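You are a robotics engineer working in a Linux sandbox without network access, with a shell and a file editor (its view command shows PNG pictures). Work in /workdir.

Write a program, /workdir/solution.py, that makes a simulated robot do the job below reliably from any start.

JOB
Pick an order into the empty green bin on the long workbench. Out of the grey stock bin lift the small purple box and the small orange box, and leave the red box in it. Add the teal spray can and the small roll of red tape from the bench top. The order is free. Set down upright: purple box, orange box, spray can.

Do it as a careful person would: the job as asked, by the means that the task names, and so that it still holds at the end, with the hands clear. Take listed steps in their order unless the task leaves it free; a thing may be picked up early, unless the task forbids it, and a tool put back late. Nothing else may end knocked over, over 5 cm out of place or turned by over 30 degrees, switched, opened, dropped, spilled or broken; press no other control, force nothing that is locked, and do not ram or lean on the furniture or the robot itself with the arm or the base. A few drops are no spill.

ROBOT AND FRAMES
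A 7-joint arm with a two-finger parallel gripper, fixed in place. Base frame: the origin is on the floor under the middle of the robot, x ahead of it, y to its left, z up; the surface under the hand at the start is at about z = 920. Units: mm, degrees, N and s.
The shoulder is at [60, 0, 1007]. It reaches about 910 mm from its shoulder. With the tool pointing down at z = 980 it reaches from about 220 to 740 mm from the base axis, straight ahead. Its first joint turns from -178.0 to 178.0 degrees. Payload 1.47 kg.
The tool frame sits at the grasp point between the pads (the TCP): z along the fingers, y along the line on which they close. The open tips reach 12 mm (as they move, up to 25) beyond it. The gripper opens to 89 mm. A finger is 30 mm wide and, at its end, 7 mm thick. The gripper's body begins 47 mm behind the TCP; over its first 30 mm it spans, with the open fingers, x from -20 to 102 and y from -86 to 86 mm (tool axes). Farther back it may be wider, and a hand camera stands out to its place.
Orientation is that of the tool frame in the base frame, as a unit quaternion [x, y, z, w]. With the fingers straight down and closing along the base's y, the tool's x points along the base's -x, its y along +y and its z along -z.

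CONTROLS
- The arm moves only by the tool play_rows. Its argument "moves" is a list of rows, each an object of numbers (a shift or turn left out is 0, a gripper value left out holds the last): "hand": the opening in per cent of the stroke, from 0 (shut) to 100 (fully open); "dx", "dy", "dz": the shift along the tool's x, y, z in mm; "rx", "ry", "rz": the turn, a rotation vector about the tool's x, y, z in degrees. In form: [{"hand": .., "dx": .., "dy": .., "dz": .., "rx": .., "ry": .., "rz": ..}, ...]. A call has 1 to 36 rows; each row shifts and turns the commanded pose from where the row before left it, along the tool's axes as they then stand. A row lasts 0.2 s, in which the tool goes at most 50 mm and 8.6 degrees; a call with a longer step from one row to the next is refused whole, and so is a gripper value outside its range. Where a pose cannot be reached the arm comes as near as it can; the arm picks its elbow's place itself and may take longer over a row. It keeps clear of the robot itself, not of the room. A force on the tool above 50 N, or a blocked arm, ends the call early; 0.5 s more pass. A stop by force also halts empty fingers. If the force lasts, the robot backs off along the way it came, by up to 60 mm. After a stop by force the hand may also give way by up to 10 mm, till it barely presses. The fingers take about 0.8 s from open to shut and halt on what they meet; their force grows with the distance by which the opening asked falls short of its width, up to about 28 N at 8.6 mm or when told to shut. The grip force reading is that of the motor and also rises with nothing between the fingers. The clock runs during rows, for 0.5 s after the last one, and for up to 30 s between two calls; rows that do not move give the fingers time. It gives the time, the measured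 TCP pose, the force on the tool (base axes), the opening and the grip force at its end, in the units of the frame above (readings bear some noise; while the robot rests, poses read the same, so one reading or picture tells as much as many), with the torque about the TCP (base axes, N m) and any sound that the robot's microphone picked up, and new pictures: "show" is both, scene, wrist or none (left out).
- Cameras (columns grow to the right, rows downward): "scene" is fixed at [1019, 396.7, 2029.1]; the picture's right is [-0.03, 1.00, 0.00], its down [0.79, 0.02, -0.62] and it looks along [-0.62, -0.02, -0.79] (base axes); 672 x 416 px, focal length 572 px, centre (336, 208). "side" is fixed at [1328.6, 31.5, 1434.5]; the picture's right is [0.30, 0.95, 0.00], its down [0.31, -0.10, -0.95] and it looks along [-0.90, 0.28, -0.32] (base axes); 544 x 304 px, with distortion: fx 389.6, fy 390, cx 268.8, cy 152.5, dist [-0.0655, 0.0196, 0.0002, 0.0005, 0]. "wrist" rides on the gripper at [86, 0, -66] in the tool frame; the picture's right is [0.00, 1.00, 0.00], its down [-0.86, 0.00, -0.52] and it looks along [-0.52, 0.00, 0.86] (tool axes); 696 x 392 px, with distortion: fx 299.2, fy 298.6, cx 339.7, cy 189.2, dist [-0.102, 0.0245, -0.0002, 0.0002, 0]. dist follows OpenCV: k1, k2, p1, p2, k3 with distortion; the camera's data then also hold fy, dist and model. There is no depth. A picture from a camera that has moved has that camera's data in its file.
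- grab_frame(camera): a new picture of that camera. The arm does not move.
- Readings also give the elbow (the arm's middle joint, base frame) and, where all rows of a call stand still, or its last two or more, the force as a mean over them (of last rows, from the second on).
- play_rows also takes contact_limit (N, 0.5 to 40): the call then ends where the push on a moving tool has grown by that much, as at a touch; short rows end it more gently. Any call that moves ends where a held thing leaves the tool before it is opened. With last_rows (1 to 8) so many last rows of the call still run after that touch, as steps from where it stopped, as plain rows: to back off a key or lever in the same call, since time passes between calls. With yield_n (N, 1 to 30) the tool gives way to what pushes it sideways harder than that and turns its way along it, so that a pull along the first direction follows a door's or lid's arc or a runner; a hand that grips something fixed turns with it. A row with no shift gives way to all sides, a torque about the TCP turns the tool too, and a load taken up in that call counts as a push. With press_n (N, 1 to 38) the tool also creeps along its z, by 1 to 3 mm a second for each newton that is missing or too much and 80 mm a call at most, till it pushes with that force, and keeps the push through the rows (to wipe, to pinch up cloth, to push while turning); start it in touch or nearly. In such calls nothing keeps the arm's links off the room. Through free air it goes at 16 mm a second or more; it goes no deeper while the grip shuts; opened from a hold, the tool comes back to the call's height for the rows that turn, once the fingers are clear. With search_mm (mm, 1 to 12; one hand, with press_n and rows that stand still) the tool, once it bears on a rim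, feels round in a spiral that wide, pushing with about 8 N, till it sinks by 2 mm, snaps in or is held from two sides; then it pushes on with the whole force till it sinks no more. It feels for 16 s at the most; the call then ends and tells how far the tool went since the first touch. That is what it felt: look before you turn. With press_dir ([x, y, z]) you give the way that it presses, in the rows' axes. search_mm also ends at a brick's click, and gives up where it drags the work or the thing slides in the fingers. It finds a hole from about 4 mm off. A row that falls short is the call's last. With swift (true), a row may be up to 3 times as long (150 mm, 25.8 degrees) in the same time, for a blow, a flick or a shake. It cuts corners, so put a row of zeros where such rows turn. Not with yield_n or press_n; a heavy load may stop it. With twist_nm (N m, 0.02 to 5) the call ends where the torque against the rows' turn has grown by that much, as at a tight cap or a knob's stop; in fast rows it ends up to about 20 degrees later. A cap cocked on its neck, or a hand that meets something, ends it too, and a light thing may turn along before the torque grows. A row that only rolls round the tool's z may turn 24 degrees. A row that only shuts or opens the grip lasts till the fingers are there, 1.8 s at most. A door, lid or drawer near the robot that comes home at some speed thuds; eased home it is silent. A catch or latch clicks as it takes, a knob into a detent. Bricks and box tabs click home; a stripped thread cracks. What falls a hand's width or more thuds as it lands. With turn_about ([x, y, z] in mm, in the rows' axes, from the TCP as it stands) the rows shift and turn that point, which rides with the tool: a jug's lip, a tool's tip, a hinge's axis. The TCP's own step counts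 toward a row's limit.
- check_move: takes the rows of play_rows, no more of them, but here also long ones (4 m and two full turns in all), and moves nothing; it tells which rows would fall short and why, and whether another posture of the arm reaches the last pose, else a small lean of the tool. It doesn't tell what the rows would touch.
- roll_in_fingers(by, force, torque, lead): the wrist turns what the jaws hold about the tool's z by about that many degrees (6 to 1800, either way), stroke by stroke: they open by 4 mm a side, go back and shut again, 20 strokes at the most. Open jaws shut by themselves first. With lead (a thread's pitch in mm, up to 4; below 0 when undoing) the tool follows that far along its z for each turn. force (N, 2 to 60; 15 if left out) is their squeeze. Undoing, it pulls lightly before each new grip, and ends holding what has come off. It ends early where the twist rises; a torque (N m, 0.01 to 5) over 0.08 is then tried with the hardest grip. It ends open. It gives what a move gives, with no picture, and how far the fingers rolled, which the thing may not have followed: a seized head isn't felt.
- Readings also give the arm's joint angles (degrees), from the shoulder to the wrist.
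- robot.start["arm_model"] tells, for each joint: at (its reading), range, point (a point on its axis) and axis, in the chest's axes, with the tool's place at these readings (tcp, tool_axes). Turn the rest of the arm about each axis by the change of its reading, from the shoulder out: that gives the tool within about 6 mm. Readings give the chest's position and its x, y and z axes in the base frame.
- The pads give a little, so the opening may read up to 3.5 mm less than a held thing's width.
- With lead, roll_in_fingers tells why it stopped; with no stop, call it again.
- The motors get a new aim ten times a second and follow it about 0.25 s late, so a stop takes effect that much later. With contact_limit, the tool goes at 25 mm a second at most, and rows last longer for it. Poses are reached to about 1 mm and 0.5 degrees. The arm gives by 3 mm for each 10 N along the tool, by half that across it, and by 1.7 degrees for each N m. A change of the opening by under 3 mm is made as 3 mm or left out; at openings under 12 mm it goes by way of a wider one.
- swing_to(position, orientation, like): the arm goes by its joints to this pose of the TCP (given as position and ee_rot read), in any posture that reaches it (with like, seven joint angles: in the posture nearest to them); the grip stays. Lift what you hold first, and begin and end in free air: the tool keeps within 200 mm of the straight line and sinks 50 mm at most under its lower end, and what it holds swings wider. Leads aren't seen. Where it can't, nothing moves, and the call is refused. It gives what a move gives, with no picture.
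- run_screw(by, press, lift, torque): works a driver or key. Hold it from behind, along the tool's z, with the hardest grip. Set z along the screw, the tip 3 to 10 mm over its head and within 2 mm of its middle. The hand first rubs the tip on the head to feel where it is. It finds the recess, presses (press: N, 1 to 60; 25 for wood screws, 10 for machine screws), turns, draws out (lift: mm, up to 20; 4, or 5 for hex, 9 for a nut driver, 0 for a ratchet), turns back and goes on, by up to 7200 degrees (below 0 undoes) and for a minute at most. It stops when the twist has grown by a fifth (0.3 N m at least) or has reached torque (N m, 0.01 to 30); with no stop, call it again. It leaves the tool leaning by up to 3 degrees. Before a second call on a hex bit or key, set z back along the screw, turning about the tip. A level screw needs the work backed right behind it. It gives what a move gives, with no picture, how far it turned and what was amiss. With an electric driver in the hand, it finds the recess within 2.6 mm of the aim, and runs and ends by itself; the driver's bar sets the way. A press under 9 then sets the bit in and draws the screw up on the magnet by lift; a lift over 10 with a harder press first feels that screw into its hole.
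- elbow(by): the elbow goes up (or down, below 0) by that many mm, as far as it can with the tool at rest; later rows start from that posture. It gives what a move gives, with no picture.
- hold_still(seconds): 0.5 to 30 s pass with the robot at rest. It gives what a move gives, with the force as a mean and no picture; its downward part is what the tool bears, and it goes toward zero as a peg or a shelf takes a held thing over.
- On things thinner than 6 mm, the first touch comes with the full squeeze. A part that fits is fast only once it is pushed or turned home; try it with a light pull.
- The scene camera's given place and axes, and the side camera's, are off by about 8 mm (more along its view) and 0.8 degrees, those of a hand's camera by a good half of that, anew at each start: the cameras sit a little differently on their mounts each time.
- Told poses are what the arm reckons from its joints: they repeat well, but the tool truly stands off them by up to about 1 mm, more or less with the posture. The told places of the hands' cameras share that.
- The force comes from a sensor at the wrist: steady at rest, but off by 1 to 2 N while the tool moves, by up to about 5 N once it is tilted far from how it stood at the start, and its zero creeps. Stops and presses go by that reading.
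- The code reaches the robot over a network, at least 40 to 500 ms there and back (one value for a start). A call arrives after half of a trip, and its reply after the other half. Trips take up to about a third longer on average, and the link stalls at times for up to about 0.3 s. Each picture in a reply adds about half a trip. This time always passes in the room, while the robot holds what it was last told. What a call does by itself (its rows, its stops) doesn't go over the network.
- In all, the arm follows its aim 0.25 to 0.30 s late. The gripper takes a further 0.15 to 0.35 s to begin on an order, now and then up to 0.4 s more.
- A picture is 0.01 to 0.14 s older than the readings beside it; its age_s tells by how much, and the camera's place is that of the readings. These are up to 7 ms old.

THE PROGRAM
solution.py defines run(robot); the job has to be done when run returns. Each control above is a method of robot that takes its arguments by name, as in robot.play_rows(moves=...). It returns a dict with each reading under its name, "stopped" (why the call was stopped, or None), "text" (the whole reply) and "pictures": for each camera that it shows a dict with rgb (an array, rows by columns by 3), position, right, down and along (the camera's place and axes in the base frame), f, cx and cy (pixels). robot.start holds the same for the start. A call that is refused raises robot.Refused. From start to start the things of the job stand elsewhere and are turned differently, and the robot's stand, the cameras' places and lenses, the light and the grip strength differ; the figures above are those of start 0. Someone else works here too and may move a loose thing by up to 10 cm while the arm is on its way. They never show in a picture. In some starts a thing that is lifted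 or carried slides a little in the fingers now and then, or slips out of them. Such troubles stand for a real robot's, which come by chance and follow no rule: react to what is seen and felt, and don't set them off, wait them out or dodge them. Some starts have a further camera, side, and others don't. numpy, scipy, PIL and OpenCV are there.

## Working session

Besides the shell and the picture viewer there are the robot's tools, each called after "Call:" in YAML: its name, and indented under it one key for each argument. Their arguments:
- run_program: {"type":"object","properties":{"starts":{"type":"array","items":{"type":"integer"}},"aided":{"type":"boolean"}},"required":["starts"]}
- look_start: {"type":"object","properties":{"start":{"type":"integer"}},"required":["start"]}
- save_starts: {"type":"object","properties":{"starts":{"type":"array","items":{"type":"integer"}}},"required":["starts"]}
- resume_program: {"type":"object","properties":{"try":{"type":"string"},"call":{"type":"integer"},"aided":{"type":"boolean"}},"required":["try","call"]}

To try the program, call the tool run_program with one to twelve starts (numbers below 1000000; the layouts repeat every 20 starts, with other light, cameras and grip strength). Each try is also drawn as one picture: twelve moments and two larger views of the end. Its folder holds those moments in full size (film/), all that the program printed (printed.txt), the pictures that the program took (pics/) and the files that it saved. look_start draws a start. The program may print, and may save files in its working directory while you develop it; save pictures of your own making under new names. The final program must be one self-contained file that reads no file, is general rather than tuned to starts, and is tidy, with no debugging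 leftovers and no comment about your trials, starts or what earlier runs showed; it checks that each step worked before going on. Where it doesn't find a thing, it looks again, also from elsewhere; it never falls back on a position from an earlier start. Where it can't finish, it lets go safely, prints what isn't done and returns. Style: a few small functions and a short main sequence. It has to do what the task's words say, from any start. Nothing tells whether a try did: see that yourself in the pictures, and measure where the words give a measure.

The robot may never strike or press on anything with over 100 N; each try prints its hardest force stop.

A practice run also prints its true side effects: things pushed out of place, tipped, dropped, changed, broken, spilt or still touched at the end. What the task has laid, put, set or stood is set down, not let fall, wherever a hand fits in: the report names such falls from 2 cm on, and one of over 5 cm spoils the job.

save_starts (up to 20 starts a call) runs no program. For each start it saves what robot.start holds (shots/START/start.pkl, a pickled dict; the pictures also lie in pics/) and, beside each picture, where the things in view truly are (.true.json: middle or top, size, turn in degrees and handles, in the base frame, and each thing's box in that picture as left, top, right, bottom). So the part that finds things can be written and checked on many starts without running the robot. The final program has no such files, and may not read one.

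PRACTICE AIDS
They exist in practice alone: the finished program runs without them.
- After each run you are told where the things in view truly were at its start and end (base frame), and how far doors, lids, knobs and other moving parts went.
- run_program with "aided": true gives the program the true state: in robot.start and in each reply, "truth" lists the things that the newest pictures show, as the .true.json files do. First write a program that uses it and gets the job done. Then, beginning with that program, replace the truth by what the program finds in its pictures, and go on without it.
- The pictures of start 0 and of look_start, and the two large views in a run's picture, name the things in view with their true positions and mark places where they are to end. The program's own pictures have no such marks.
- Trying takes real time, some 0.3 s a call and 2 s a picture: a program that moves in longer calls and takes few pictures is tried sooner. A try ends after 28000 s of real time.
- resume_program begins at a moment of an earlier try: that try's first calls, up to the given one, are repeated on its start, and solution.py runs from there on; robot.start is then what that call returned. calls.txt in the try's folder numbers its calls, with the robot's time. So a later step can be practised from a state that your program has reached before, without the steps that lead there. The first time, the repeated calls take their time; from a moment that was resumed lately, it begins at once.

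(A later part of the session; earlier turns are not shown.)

View /workdir/v/scene0.png

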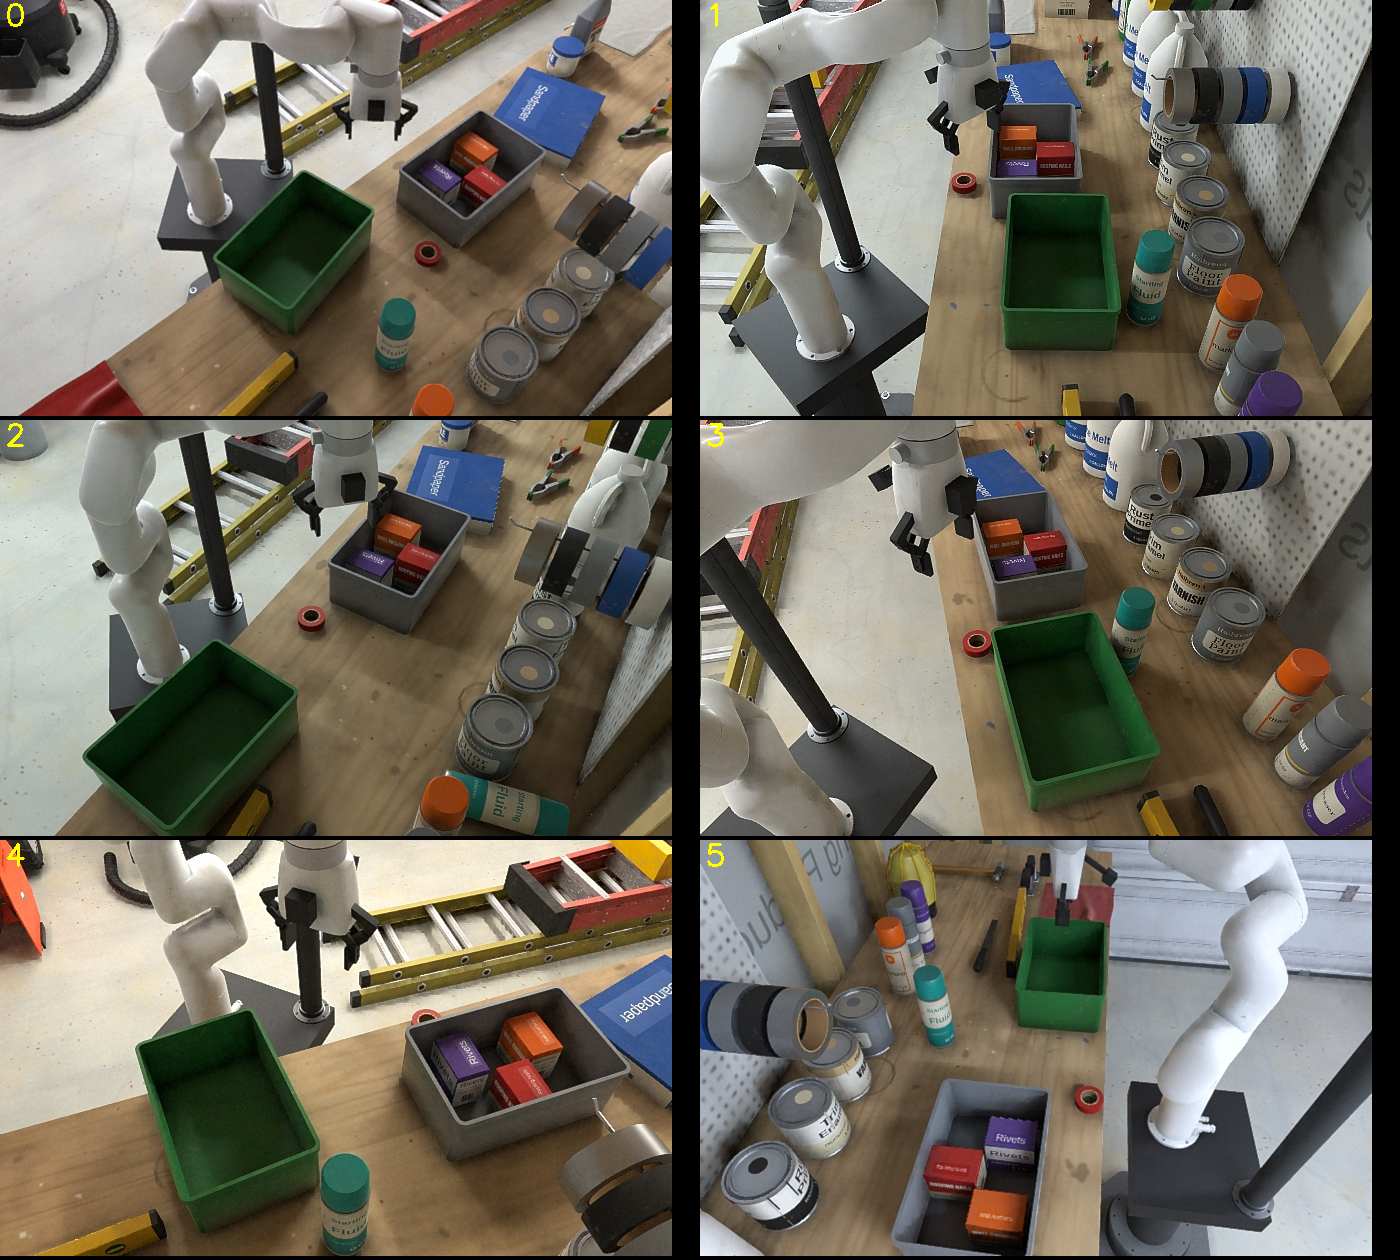

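View /workdir/v/scene6.png

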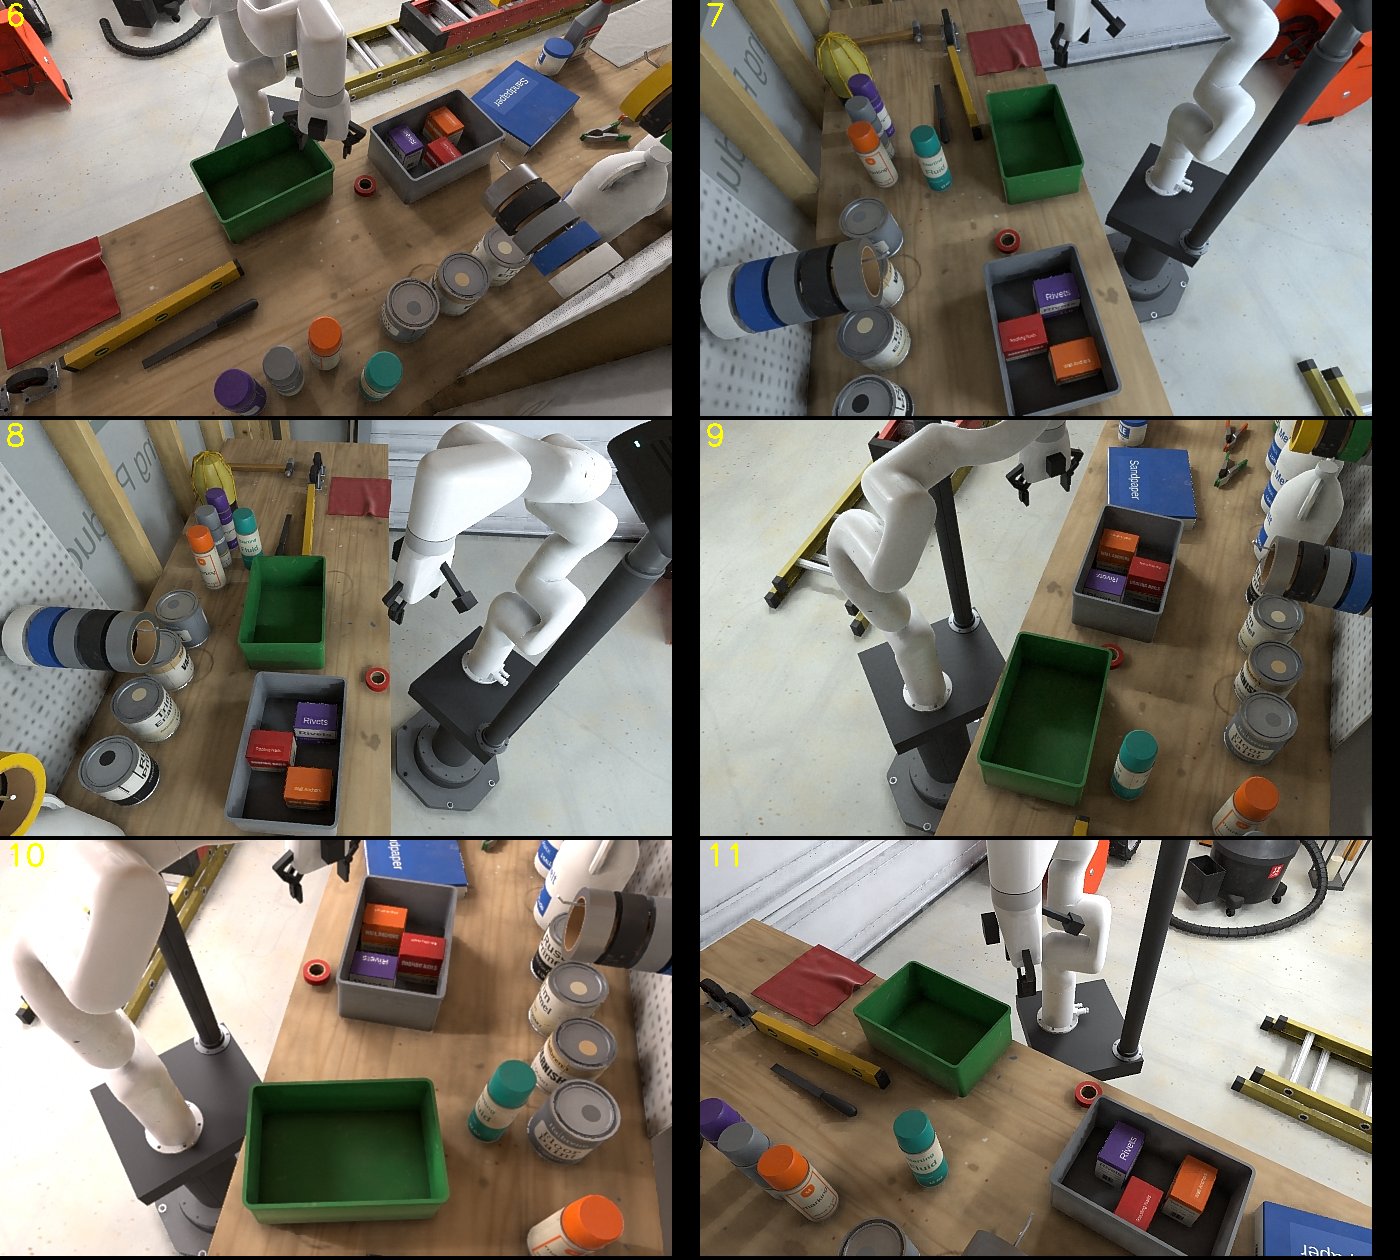

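View /workdir/v/scene12.png

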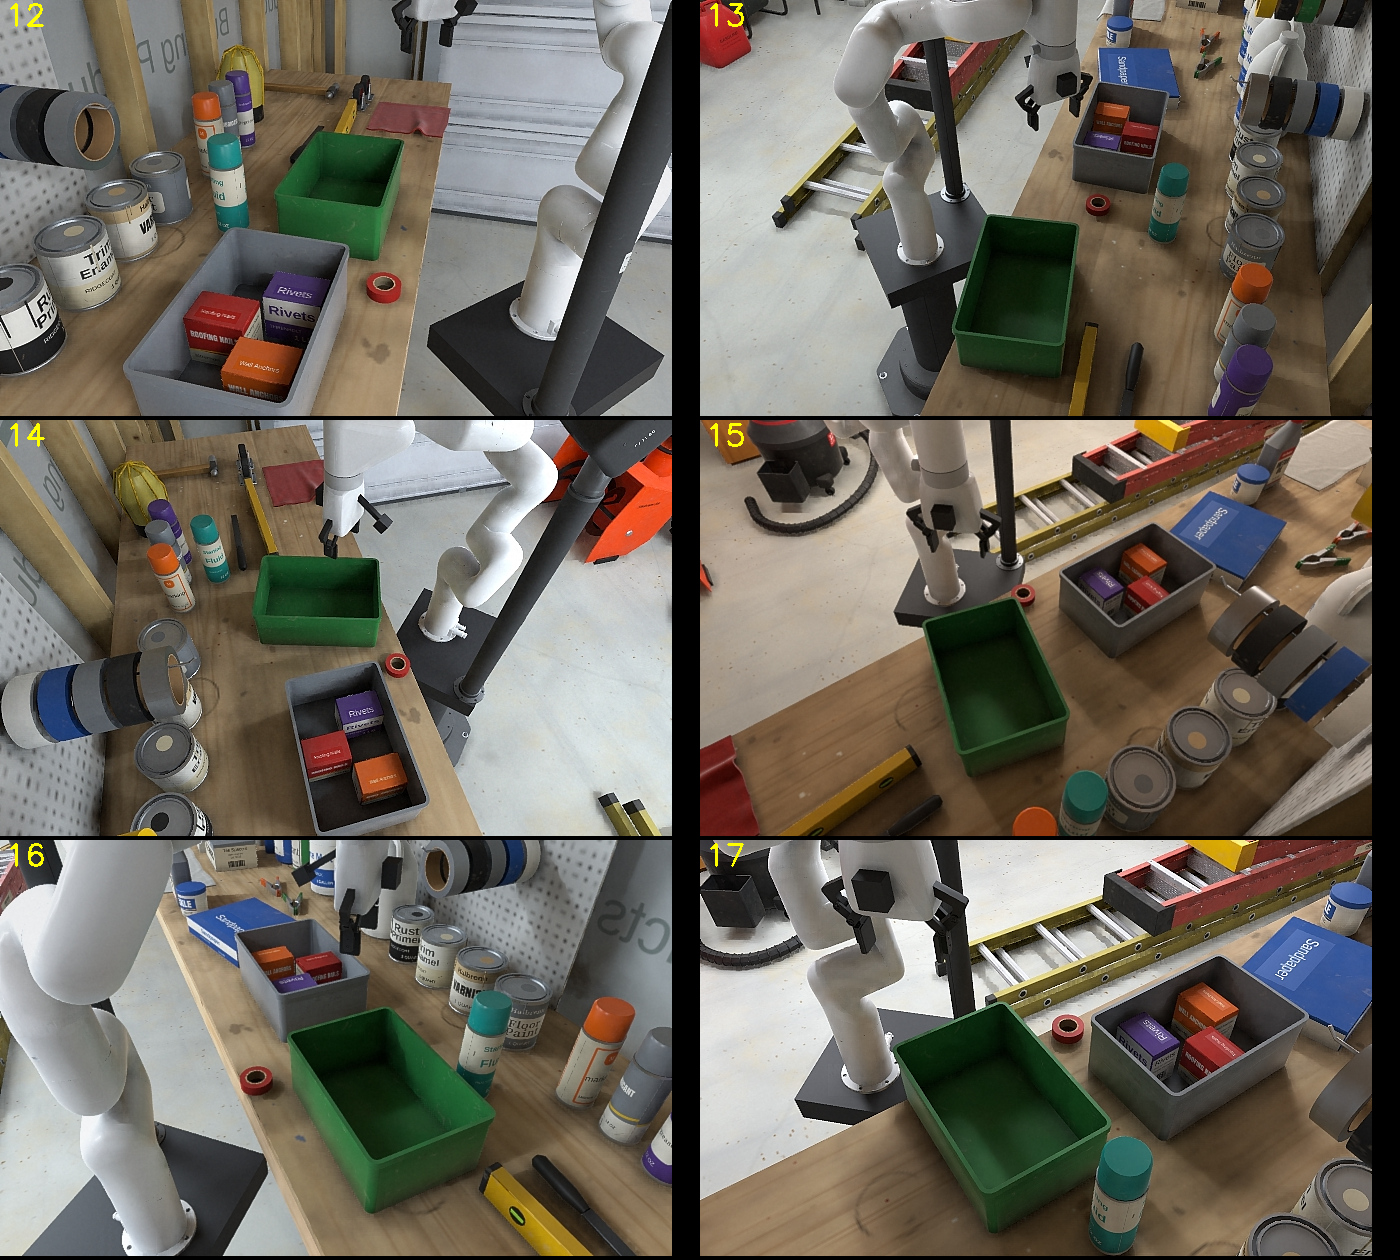

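View /workdir/v/wrist0.png

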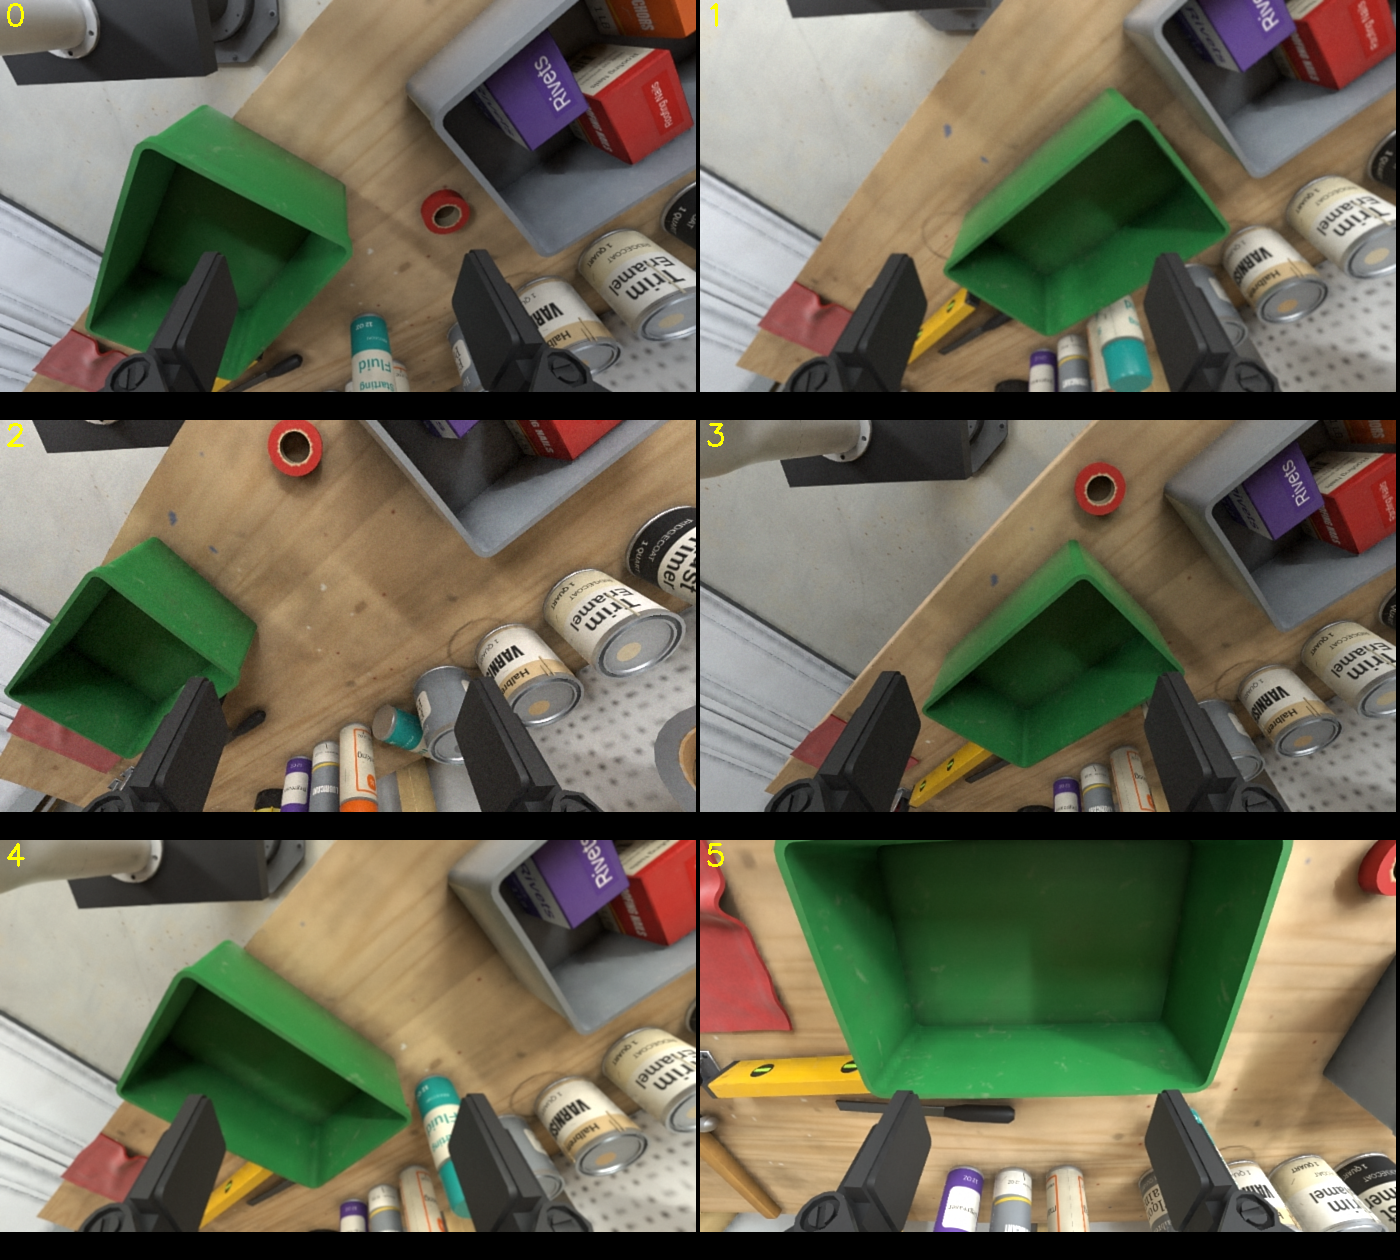

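```bash
cd /workdir; cat > solution.py <<'E'
import numpy as np, pickle, time
from scipy.spatial.transform import Rotation as Rot
S={}
def pose(): 
    r=S['r']; return np.array(r['position'],float), Rot.from_quat(r['ee_rot']).as_matrix()
def goto(robot,p,R,hand=None,show=None,**kw):
    p0,R0=pose()
    rv=Rot.from_matrix(R0.T@R).as_rotvec()
    n=int(max(1,np.ceil(np.linalg.norm(p-p0)/30),np.ceil(np.degrees(np.linalg.norm(rv))/7)))
    rows=[]
    for i in range(n):
        Ri=R0@Rot.from_rotvec(rv*i/n).as_matrix()
        d=Ri.T@(p-p0)/n; w=np.degrees(rv/n)
        row=dict(dx=d[0],dy=d[1],dz=d[2],rx=w[0],ry=w[1],rz=w[2])
        if hand is not None: row['hand']=hand
        rows.append({k:float(v) for k,v in row.items()})
    rows+=[{'dx':0.0}]*2
    while rows:
        S['r']=robot.play_rows(moves=rows[:36],**kw); rows=rows[36:]
    p1,R1=pose()
    print('goto',np.round(p),'err',np.round(p1-p,1),np.degrees(Rot.from_matrix(R.T@R1).as_rotvec()).round(2),S['r']['joint angles'],S['r']['stopped'],S['r']['gripper_width'],S['r']['t'])
def run(robot):
    S['r']=robot.start
    cam=robot.start['pictures']['scene']
    log=[]
    p=cam['position']+cam['along']*400+cam['down']*70
    z=np.array(cam['down']); x=-np.array(cam['along']); y=np.cross(z,x)
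    R=np.c_[x,y,z]
    R=Rot.from_matrix(R).as_matrix()
    p0,R0=pose()
    goto(robot,p0+[0,0,80],R0)
    Rd=Rot.from_euler('z',-90,degrees=True).as_matrix()@np.diag([1,-1,-1.])
    goto(robot,np.array([380,200,1280.]),Rot.from_euler('z',100,degrees=True).as_matrix()@np.diag([1,-1,-1.]))
    goto(robot,np.array([400,0,1280.]),Rot.from_euler('z',0,degrees=True).as_matrix()@np.diag([1,-1,-1.]))
    print(S['r']['text'])
    for ang,hands in ((0,[100,85,68,30,0]),(-45,[100]),(-90,[100,0]),(-135,[100]),(-180,[100])):
        for h in hands:
            goto(robot,p,R@Rot.from_euler('z',ang,degrees=True).as_matrix(),hand=h)
            S['r']=robot.play_rows(moves=[{'hand':h}]*4,show='both')
            print(S['r']['gripper_width'],S['r']['finger_force'],S['r']['force'])
            log.append((ang,h,S['r']))
    print(robot.check_move(moves=[{'dx':600.},{'dz':100.}]))
    g=robot.grab_frame(camera='side'); print({k:v for k,v in g.items() if k!='pictures'})
    print(S['r'].keys())
    pickle.dump(log,open('hand.pkl','wb'))
E
```

```text
(no output)
```

Call:
run_program:
  starts: [16]
  aided: true

```text
start 16: the program ran to its end; ended at 45 s after 25 calls; force stops 0; side effects: none; picture: runs/002_start16/film.png
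truly, at the start (base frame, mm): rivets box middle [134.0, 460.0, 965.0], turned -135.0 degrees; green parts bin top [389.0, 219.0, 923.0], turned -135.0 degrees; wall anchors box middle [35.0, 559.0, 965.0], turned -135.0 degrees; starting fluid spray can middle [530.0, 354.0, 1020.0], turned 55.0 degrees; electrical tape roll middle [152.0, 235.0, 929.0], turned 45.0 degrees; parts bin middle [389.0, 219.0, 980.0], turned -135.0 degrees; duct tape roll middle [387.0, 670.0, 1211.0], turned -45.0 degrees; roofing nails box middle [148.0, 573.0, 965.0], turned -135.0 degrees; parts bin middle [113.0, 537.0, 980.0], turned -135.0 degrees; friction tape roll middle [420.0, 703.0, 1211.0], turned -45.0 degrees; quart floor paint can middle [588.0, 550.0, 981.0], turned 21.0 degrees; emery cloth roll middle [452.0, 735.0, 1211.0], turned -45.0 degrees; quart varnish can middle [500.0, 646.0, 981.0], turned -17.0 degrees; marking spray can middle [711.0, 399.0, 1020.0], turned 39.0 degrees
truly, at the end (base frame, mm): rivets box middle [134.0, 460.0, 965.0], turned -135.0 degrees; green parts bin top [389.0, 219.0, 923.0], turned -135.0 degrees; wall anchors box middle [35.0, 559.0, 965.0], turned -135.0 degrees; starting fluid spray can middle [530.0, 354.0, 1020.0], turned 55.0 degrees; electrical tape roll middle [152.0, 235.0, 929.0], turned 45.0 degrees; parts bin middle [389.0, 219.0, 980.0], turned -135.0 degrees; spirit level middle [726.0, 19.0, 946.0], turned -41.0 degrees
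err [ 0.5 -0.3  0. ] [ 0.28  0.05 -0.22] [25.5, -28.7, -5.7, 111.2, -41.5, 96.7, -93.9] None 88.8 43.3
88.8 0.1 [-0.2, -0.2, -0.3]
{'stopped': None, 'text': 'every row is in reach', 'every row is in reach': '', 'truth': [{'name': 'rivets box', 'centre': [134.0, 460.0, 965.0], 'size': [90.0, 60.0, 85.0], 'yaw': -135.0, 'tilt': 0, 'foot_top_z': [923.0, 1008.0]}, {'name': 'green parts bin', 'top': [389.0, 219.0, 923.0], 'size': [184.0, 284.0], 'yaw': -135.0}, {'name': 'wall anchors box', 'centre': [35.0, 559.0, 965.0], 'size': [90.0, 60.0, 85.0], 'yaw': -135.0, 'tilt': 0, 'foot_top_z': [923.0, 1008.0]}, {'name': 'starting fluid spray can', 'centre': [530.0, 354.0, 1020.0], 'size': [66.0, 66.0, 200.0], 'yaw': 55.0, 'tilt': 0, 'foot_top_z': [920.0, 1120.0]}, {'name': 'electrical tape roll', 'centre': [152.0, 235.0, 929.0], 'size': [60.0, 60.0, 19.0], 'yaw': 45.0, 'tilt': 0, 'foot_top_z': [920.0, 939.0]}, {'name': 'parts bin', 'centre': [389.0, 219.0, 980.0], 'size': [200.0, 300.0, 120.0], 'yaw': -135.0, 'tilt': 0, 'foot_top_z': [920.0, 1040.0]}, {'name': 'spirit level', 'centre': [726.0, 19.0, 946.0], 'size': [400.0, 24.0, 52.0], 'yaw': -41.0, 'tilt': 0, 'foot_top_z': [920.0, 972.0]}], 'pictures': {}}
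{'stopped': None, 'text': 'taken', 'taken': '', 'truth': [{'name': 'rivets box', 'centre': [134.0, 460.0, 965.0], 'size': [90.0, 60.0, 85.0], 'yaw': -135.0, 'tilt': 0, 'foot_top_z': [923.0, 1008.0]}, {'name': 'green parts bin', 'top': [389.0, 219.0, 923.0], 'size': [184.0, 284.0], 'yaw': -135.0}, {'name': 'wall anchors box', 'centre': [35.0, 559.0, 965.0], 'size': [90.0, 60.0, 85.0], 'yaw': -135.0, 'tilt': 0, 'foot_top_z': [923.0, 1008.0]}, {'name': 'starting fluid spray can', 'centre': [530.0, 354.0, 1020.0], 'size': [66.0, 66.0, 200.0], 'yaw': 55.0, 'tilt': 0, 'foot_top_z': [920.0, 1120.0]}, {'name': 'electrical tape roll', 'centre': [152.0, 235.0, 929.0], 'size': [60.0, 60.0, 19.0], 'yaw': 45.0, 'tilt': 0, 'foot_top_z': [920.0, 939.0]}, {'name': 'parts bin', 'centre': [389.0, 219.0, 980.0], 'size': [200.0, 300.0, 120.0], 'yaw': -135.0, 'tilt': 0, 'foot_top_z': [920.0, 1040.0]}, {'name': 'spirit level', 'centre': [726.0, 19.0, 946.0], 'size': [400.0, 24.0, 52.0], 'yaw': -41.0, 'tilt': 0, 'foot_top_z': [920.0, 972.0]}]}
dict_keys(['stopped', 'text', 't', 'position', 'ee_rot', 'force', 'mean force', 'moment', 'gripper_width', 'finger_force', 'joint angles', 'elbow', "joints allow a turn about the tool's z of", 'chest position', 'chest axes', 'truth', 'pictures'])
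```

```bash
cd /workdir; ls runs/002_start16 runs/002_start16/pics | head -80; cat runs/002_start16/printed.txt | cut -c1-250; head -c 1200 runs/002_start16/calls.txt
```

```text
runs/002_start16:
calls.txt
film
film.png
hand.pkl
pics
printed.txt
solution.py

runs/002_start16/pics:
000_scene.json
000_scene.png
000_side.json
000_side.png
000_wrist.json
000_wrist.png
007_scene.json
007_scene.png
007_wrist.json
007_wrist.png
009_scene.json
009_scene.png
009_wrist.json
009_wrist.png
011_scene.json
011_scene.png
011_wrist.json
011_wrist.png
013_scene.json
013_scene.png
013_wrist.json
013_wrist.png
015_scene.json
015_scene.png
015_wrist.json
015_wrist.png
017_scene.json
017_scene.png
017_wrist.json
017_wrist.png
019_scene.json
019_scene.png
019_wrist.json
019_wrist.png
021_scene.json
021_scene.png
021_wrist.json
021_wrist.png
023_scene.json
023_scene.png
023_wrist.json
023_wrist.png
025_scene.json
025_scene.png
025_wrist.json
025_wrist.png
027_side.json
027_side.png
goto [ 307.  346. 1279.] err [ 0.2 -0.4  0.1] [ 0.    0.11 -0.  ] [40.3, 7.3, 17.1, 53.8, -2.5, 119.3, -123.9] None 88.8 1.6
goto [ 380.  200. 1280.] err [0.  0.  0.3] [-0.01  0.16  0.18] [26.4, -4.3, 5.0, 67.5, 0.5, 116.8, -68.2] None 88.8 5.1
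goto [ 400.    0. 1280.] err [-0.5  0.1  1.1] [-0.23  0.23 -0.34] [6.8, -11.9, -5.0, 75.1, -1.4, 116.5, 0.8] None 88.8 9.1
t: 9.1
position: [399.5, 0.1, 1281.1]
ee_rot: [1.0, 0.003, 0.002, 0.002]
force: [-0.2, 0.1, -0.1]
mean force: [-0.29, -0.14, -0.17]
moment: [-0.01, -0.03, 0.01]
gripper_width: 88.8
finger_force: 0.1
joint angles: [6.8, -11.9, -5.0, 75.1, -1.4, 116.5, 0.8]
elbow: [50.9, -6.1, 1304.1]
joints allow a turn about the tool's z of: [180.0, -180.0]
chest position: [-0.0, -0.0, 1007.1]
chest axes: [[1.0, 0.0, 0.0], [0.0, 1.0, 0.0], [0.0, 0.0, 1.0]]
goto [ 409.  -60. 1219.] err [ 0.3 -0.  -0.6] [-0.16 -0.17 -0.  ] [-8.2, -30.6, 15.5, 112.9, -29.3, 87.6, 75.7] None 88.8 12.6
88.8 0.1 [0.0, -0.1, 0.0]
goto [ 409.  -60. 1219.] err [ 0.6 -0.   0.3] [-0.16 -0.17 -0.  ] [-8.2, -30.5, 15.5, 112.7, -29.3, 87.7, 75.6] None 76.0 15.4
76.0 0.0 [-0.3, -0.1, -0.1]
goto [ 409.  -60. 1219.] err [-1.  -0.1  0.1] [-0.17  0.25  0.06] [-8.2, -31.0, 15.6, 113.2, -29.6, 87.5, 75.8] None 60.8 18.2
60.8 0.2 [-0.1, 0.1, -0.4]
goto [ 409.  -60. 1219.] err [0.  0.1 0.3] [ 0.57 -0.24 -0.09] [-7.9, -31.2, 15.1, 113.3, -29.1, 86.9, 75.4] None 26.8 21.0
26.8 0.1 [0.0, -0.1, -0.2]
goto [ 409.  -60. 1219.] err [ 0.3  0.3 -0.8] [-0.26  0.31  0.03] [-8.2, -30.8, 15.7, 113.3, -29.6, 87.4, 76.0] None 0.0 23.8
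0.0 23.1 [-0.2, -0.3, -0.1]
goto [ 409.  -60. 1219.] err [ 0.  -0.3  0.4] [-0.3  -0.16  0.06] [0.4, -29.5, 10.3, 112.5, -32.9, 89.8, 33.7] None 88.8 27.8
88.8 0.0 [-0.1, -0.3, -0.3]
goto [ 409.  -60. 1219.] err [-0.1  0.8  0.2] [ 0.03  0.24 -0.19] [8.7, -29.4, 5.0, 112.5, -35.7, 91.5, -8.9] None 88.8 32.0
88.8 0.2 [-0.1, -0.1, -0.5]
goto [ 409.  -60. 1219.] err [ 0.5 -0.1  0.1] [ 0.17 -0.    0.22] [8.5, -29.0, 5.0, 112.2, -35.7, 91.7, -8.6] None 0.0 35.4
0.0 15.1 [-0.2, -0.1, -0.6]
goto [ 409.  -60. 1219.] err [-1.   0.2 -0.4] [-0.06  0.23 -0.04] [16.3, -29.2, 0.1, 112.3, -38.3, 93.7, -51.4] None 88.8 39.4
88.8 0.0 [-0.1, -0.1, -0.3]
goto [ 409.  -60. 1219.] err [ 0.5 -0.3  0. ] [ 0.28  0.05 -0.22] [25.5, -28.7, -5.7, 111.2, -41.5, 96.7, -93.9] None 88.8 43.3
88.8 0.1 [-0.2, -0.2, -0.3]
{'stopped': None, 'text': 'every row is in reach', 'every row is in reach': '', 'truth': [{'name': 'rivets box', 'centre': [134.0, 460.0, 965.0], 'size': [90.0, 60.0, 85.0], 'yaw': -135.0, 'tilt': 0, 'foot_top_z': [923.0, 1008.0]}, {'name': 'green pa
{'stopped': None, 'text': 'taken', 'taken': '', 'truth': [{'name': 'rivets box', 'centre': [134.0, 460.0, 965.0], 'size': [90.0, 60.0, 85.0], 'yaw': -135.0, 'tilt': 0, 'foot_top_z': [923.0, 1008.0]}, {'name': 'green parts bin', 'top': [389.0, 219.0, 
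dict_keys(['stopped', 'text', 't', 'position', 'ee_rot', 'force', 'mean force', 'moment', 'gripper_width', 'finger_force', 'joint angles', 'elbow', "joints allow a turn about the tool's z of", 'chest position', 'chest axes', 'truth', 'pictures'])
1 1.6 s play_rows
2 5.1 s play_rows
3 9.1 s play_rows
4 12.6 s play_rows
5 14.0 s play_rows
6 15.4 s play_rows
7 16.8 s play_rows
8 18.2 s play_rows
9 19.6 s play_rows
10 21.0 s play_rows
11 22.4 s play_rows
12 23.8 s play_rows
13 25.2 s play_rows
14 27.8 s play_rows
15 29.4 s play_rows
16 32.0 s play_rows
17 33.5 s play_rows
18 35.4 s play_rows
19 36.8 s play_rows
20 39.4 s play_rows
21 40.8 s play_rows
22 43.3 s play_rows
23 44.8 s play_rows
24 45.0 s check_move
25 45.1 s grab_frame
```

```bash
cd /workdir; cp runs/002_start16/hand.pkl hand.pkl; cat > hv.py <<'E'
import pickle,numpy as np,cv2
from scipy.spatial.transform import Rotation as Rot
log=pickle.load(open('hand.pkl','rb'))
def view(i,ax):
    ang,h,r=log[i]; c=r['pictures']['scene']; p=np.array(r['position']);R=Rot.from_quat(r['ee_rot']).as_matrix()
    s=2.0
    u,v=np.meshgrid(np.arange(-130*s,130*s)/s,np.arange(-260*s,50*s)/s)
    P=p+u[...,None]*(R@ax)+v[...,None]*R[:,2]-c['position']
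    z=P@c['along']; X=(c['cx']+c['f']*(P@c['right'])/z).astype('f4'); Y=(c['cy']+c['f']*(P@c['down'])/z).astype('f4')
    im=cv2.remap(c['rgb'][:,:,::-1],X,Y,cv2.INTER_CUBIC)
    im=(255*(im/255.)**0.7).astype(np.uint8)
    ov=im.copy()
    for a in range(-120,121,20):
        cv2.line(ov,(int((a+130)*s),0),(int((a+130)*s),2000),(0,255,255) if a else (0,0,255),1); cv2.putText(im,str(a),(int((a+130)*s)-10,612),0,.35,(0,0,255),1)
    for a in range(-240,41,20):
        cv2.line(ov,(0,int((a+260)*s)),(2000,int((a+260)*s)),(0,255,255) if a else (0,0,255),1); cv2.putText(im,str(a),(0,int((a+260)*s)),0,.4,(0,0,255),1)
    return cv2.addWeighted(im,.75,ov,.25,0)
Y=np.array([0,1.,0]);X=np.array([1.,0,0])
cv2.imwrite('v/h.png',np.vstack([np.hstack([view(0,Y),view(2,Y),view(4,Y)]),np.hstack([view(6,X),view(7,X),view(9,Y)])]))
E
python3 hv.py
```

```text
(no output)
```

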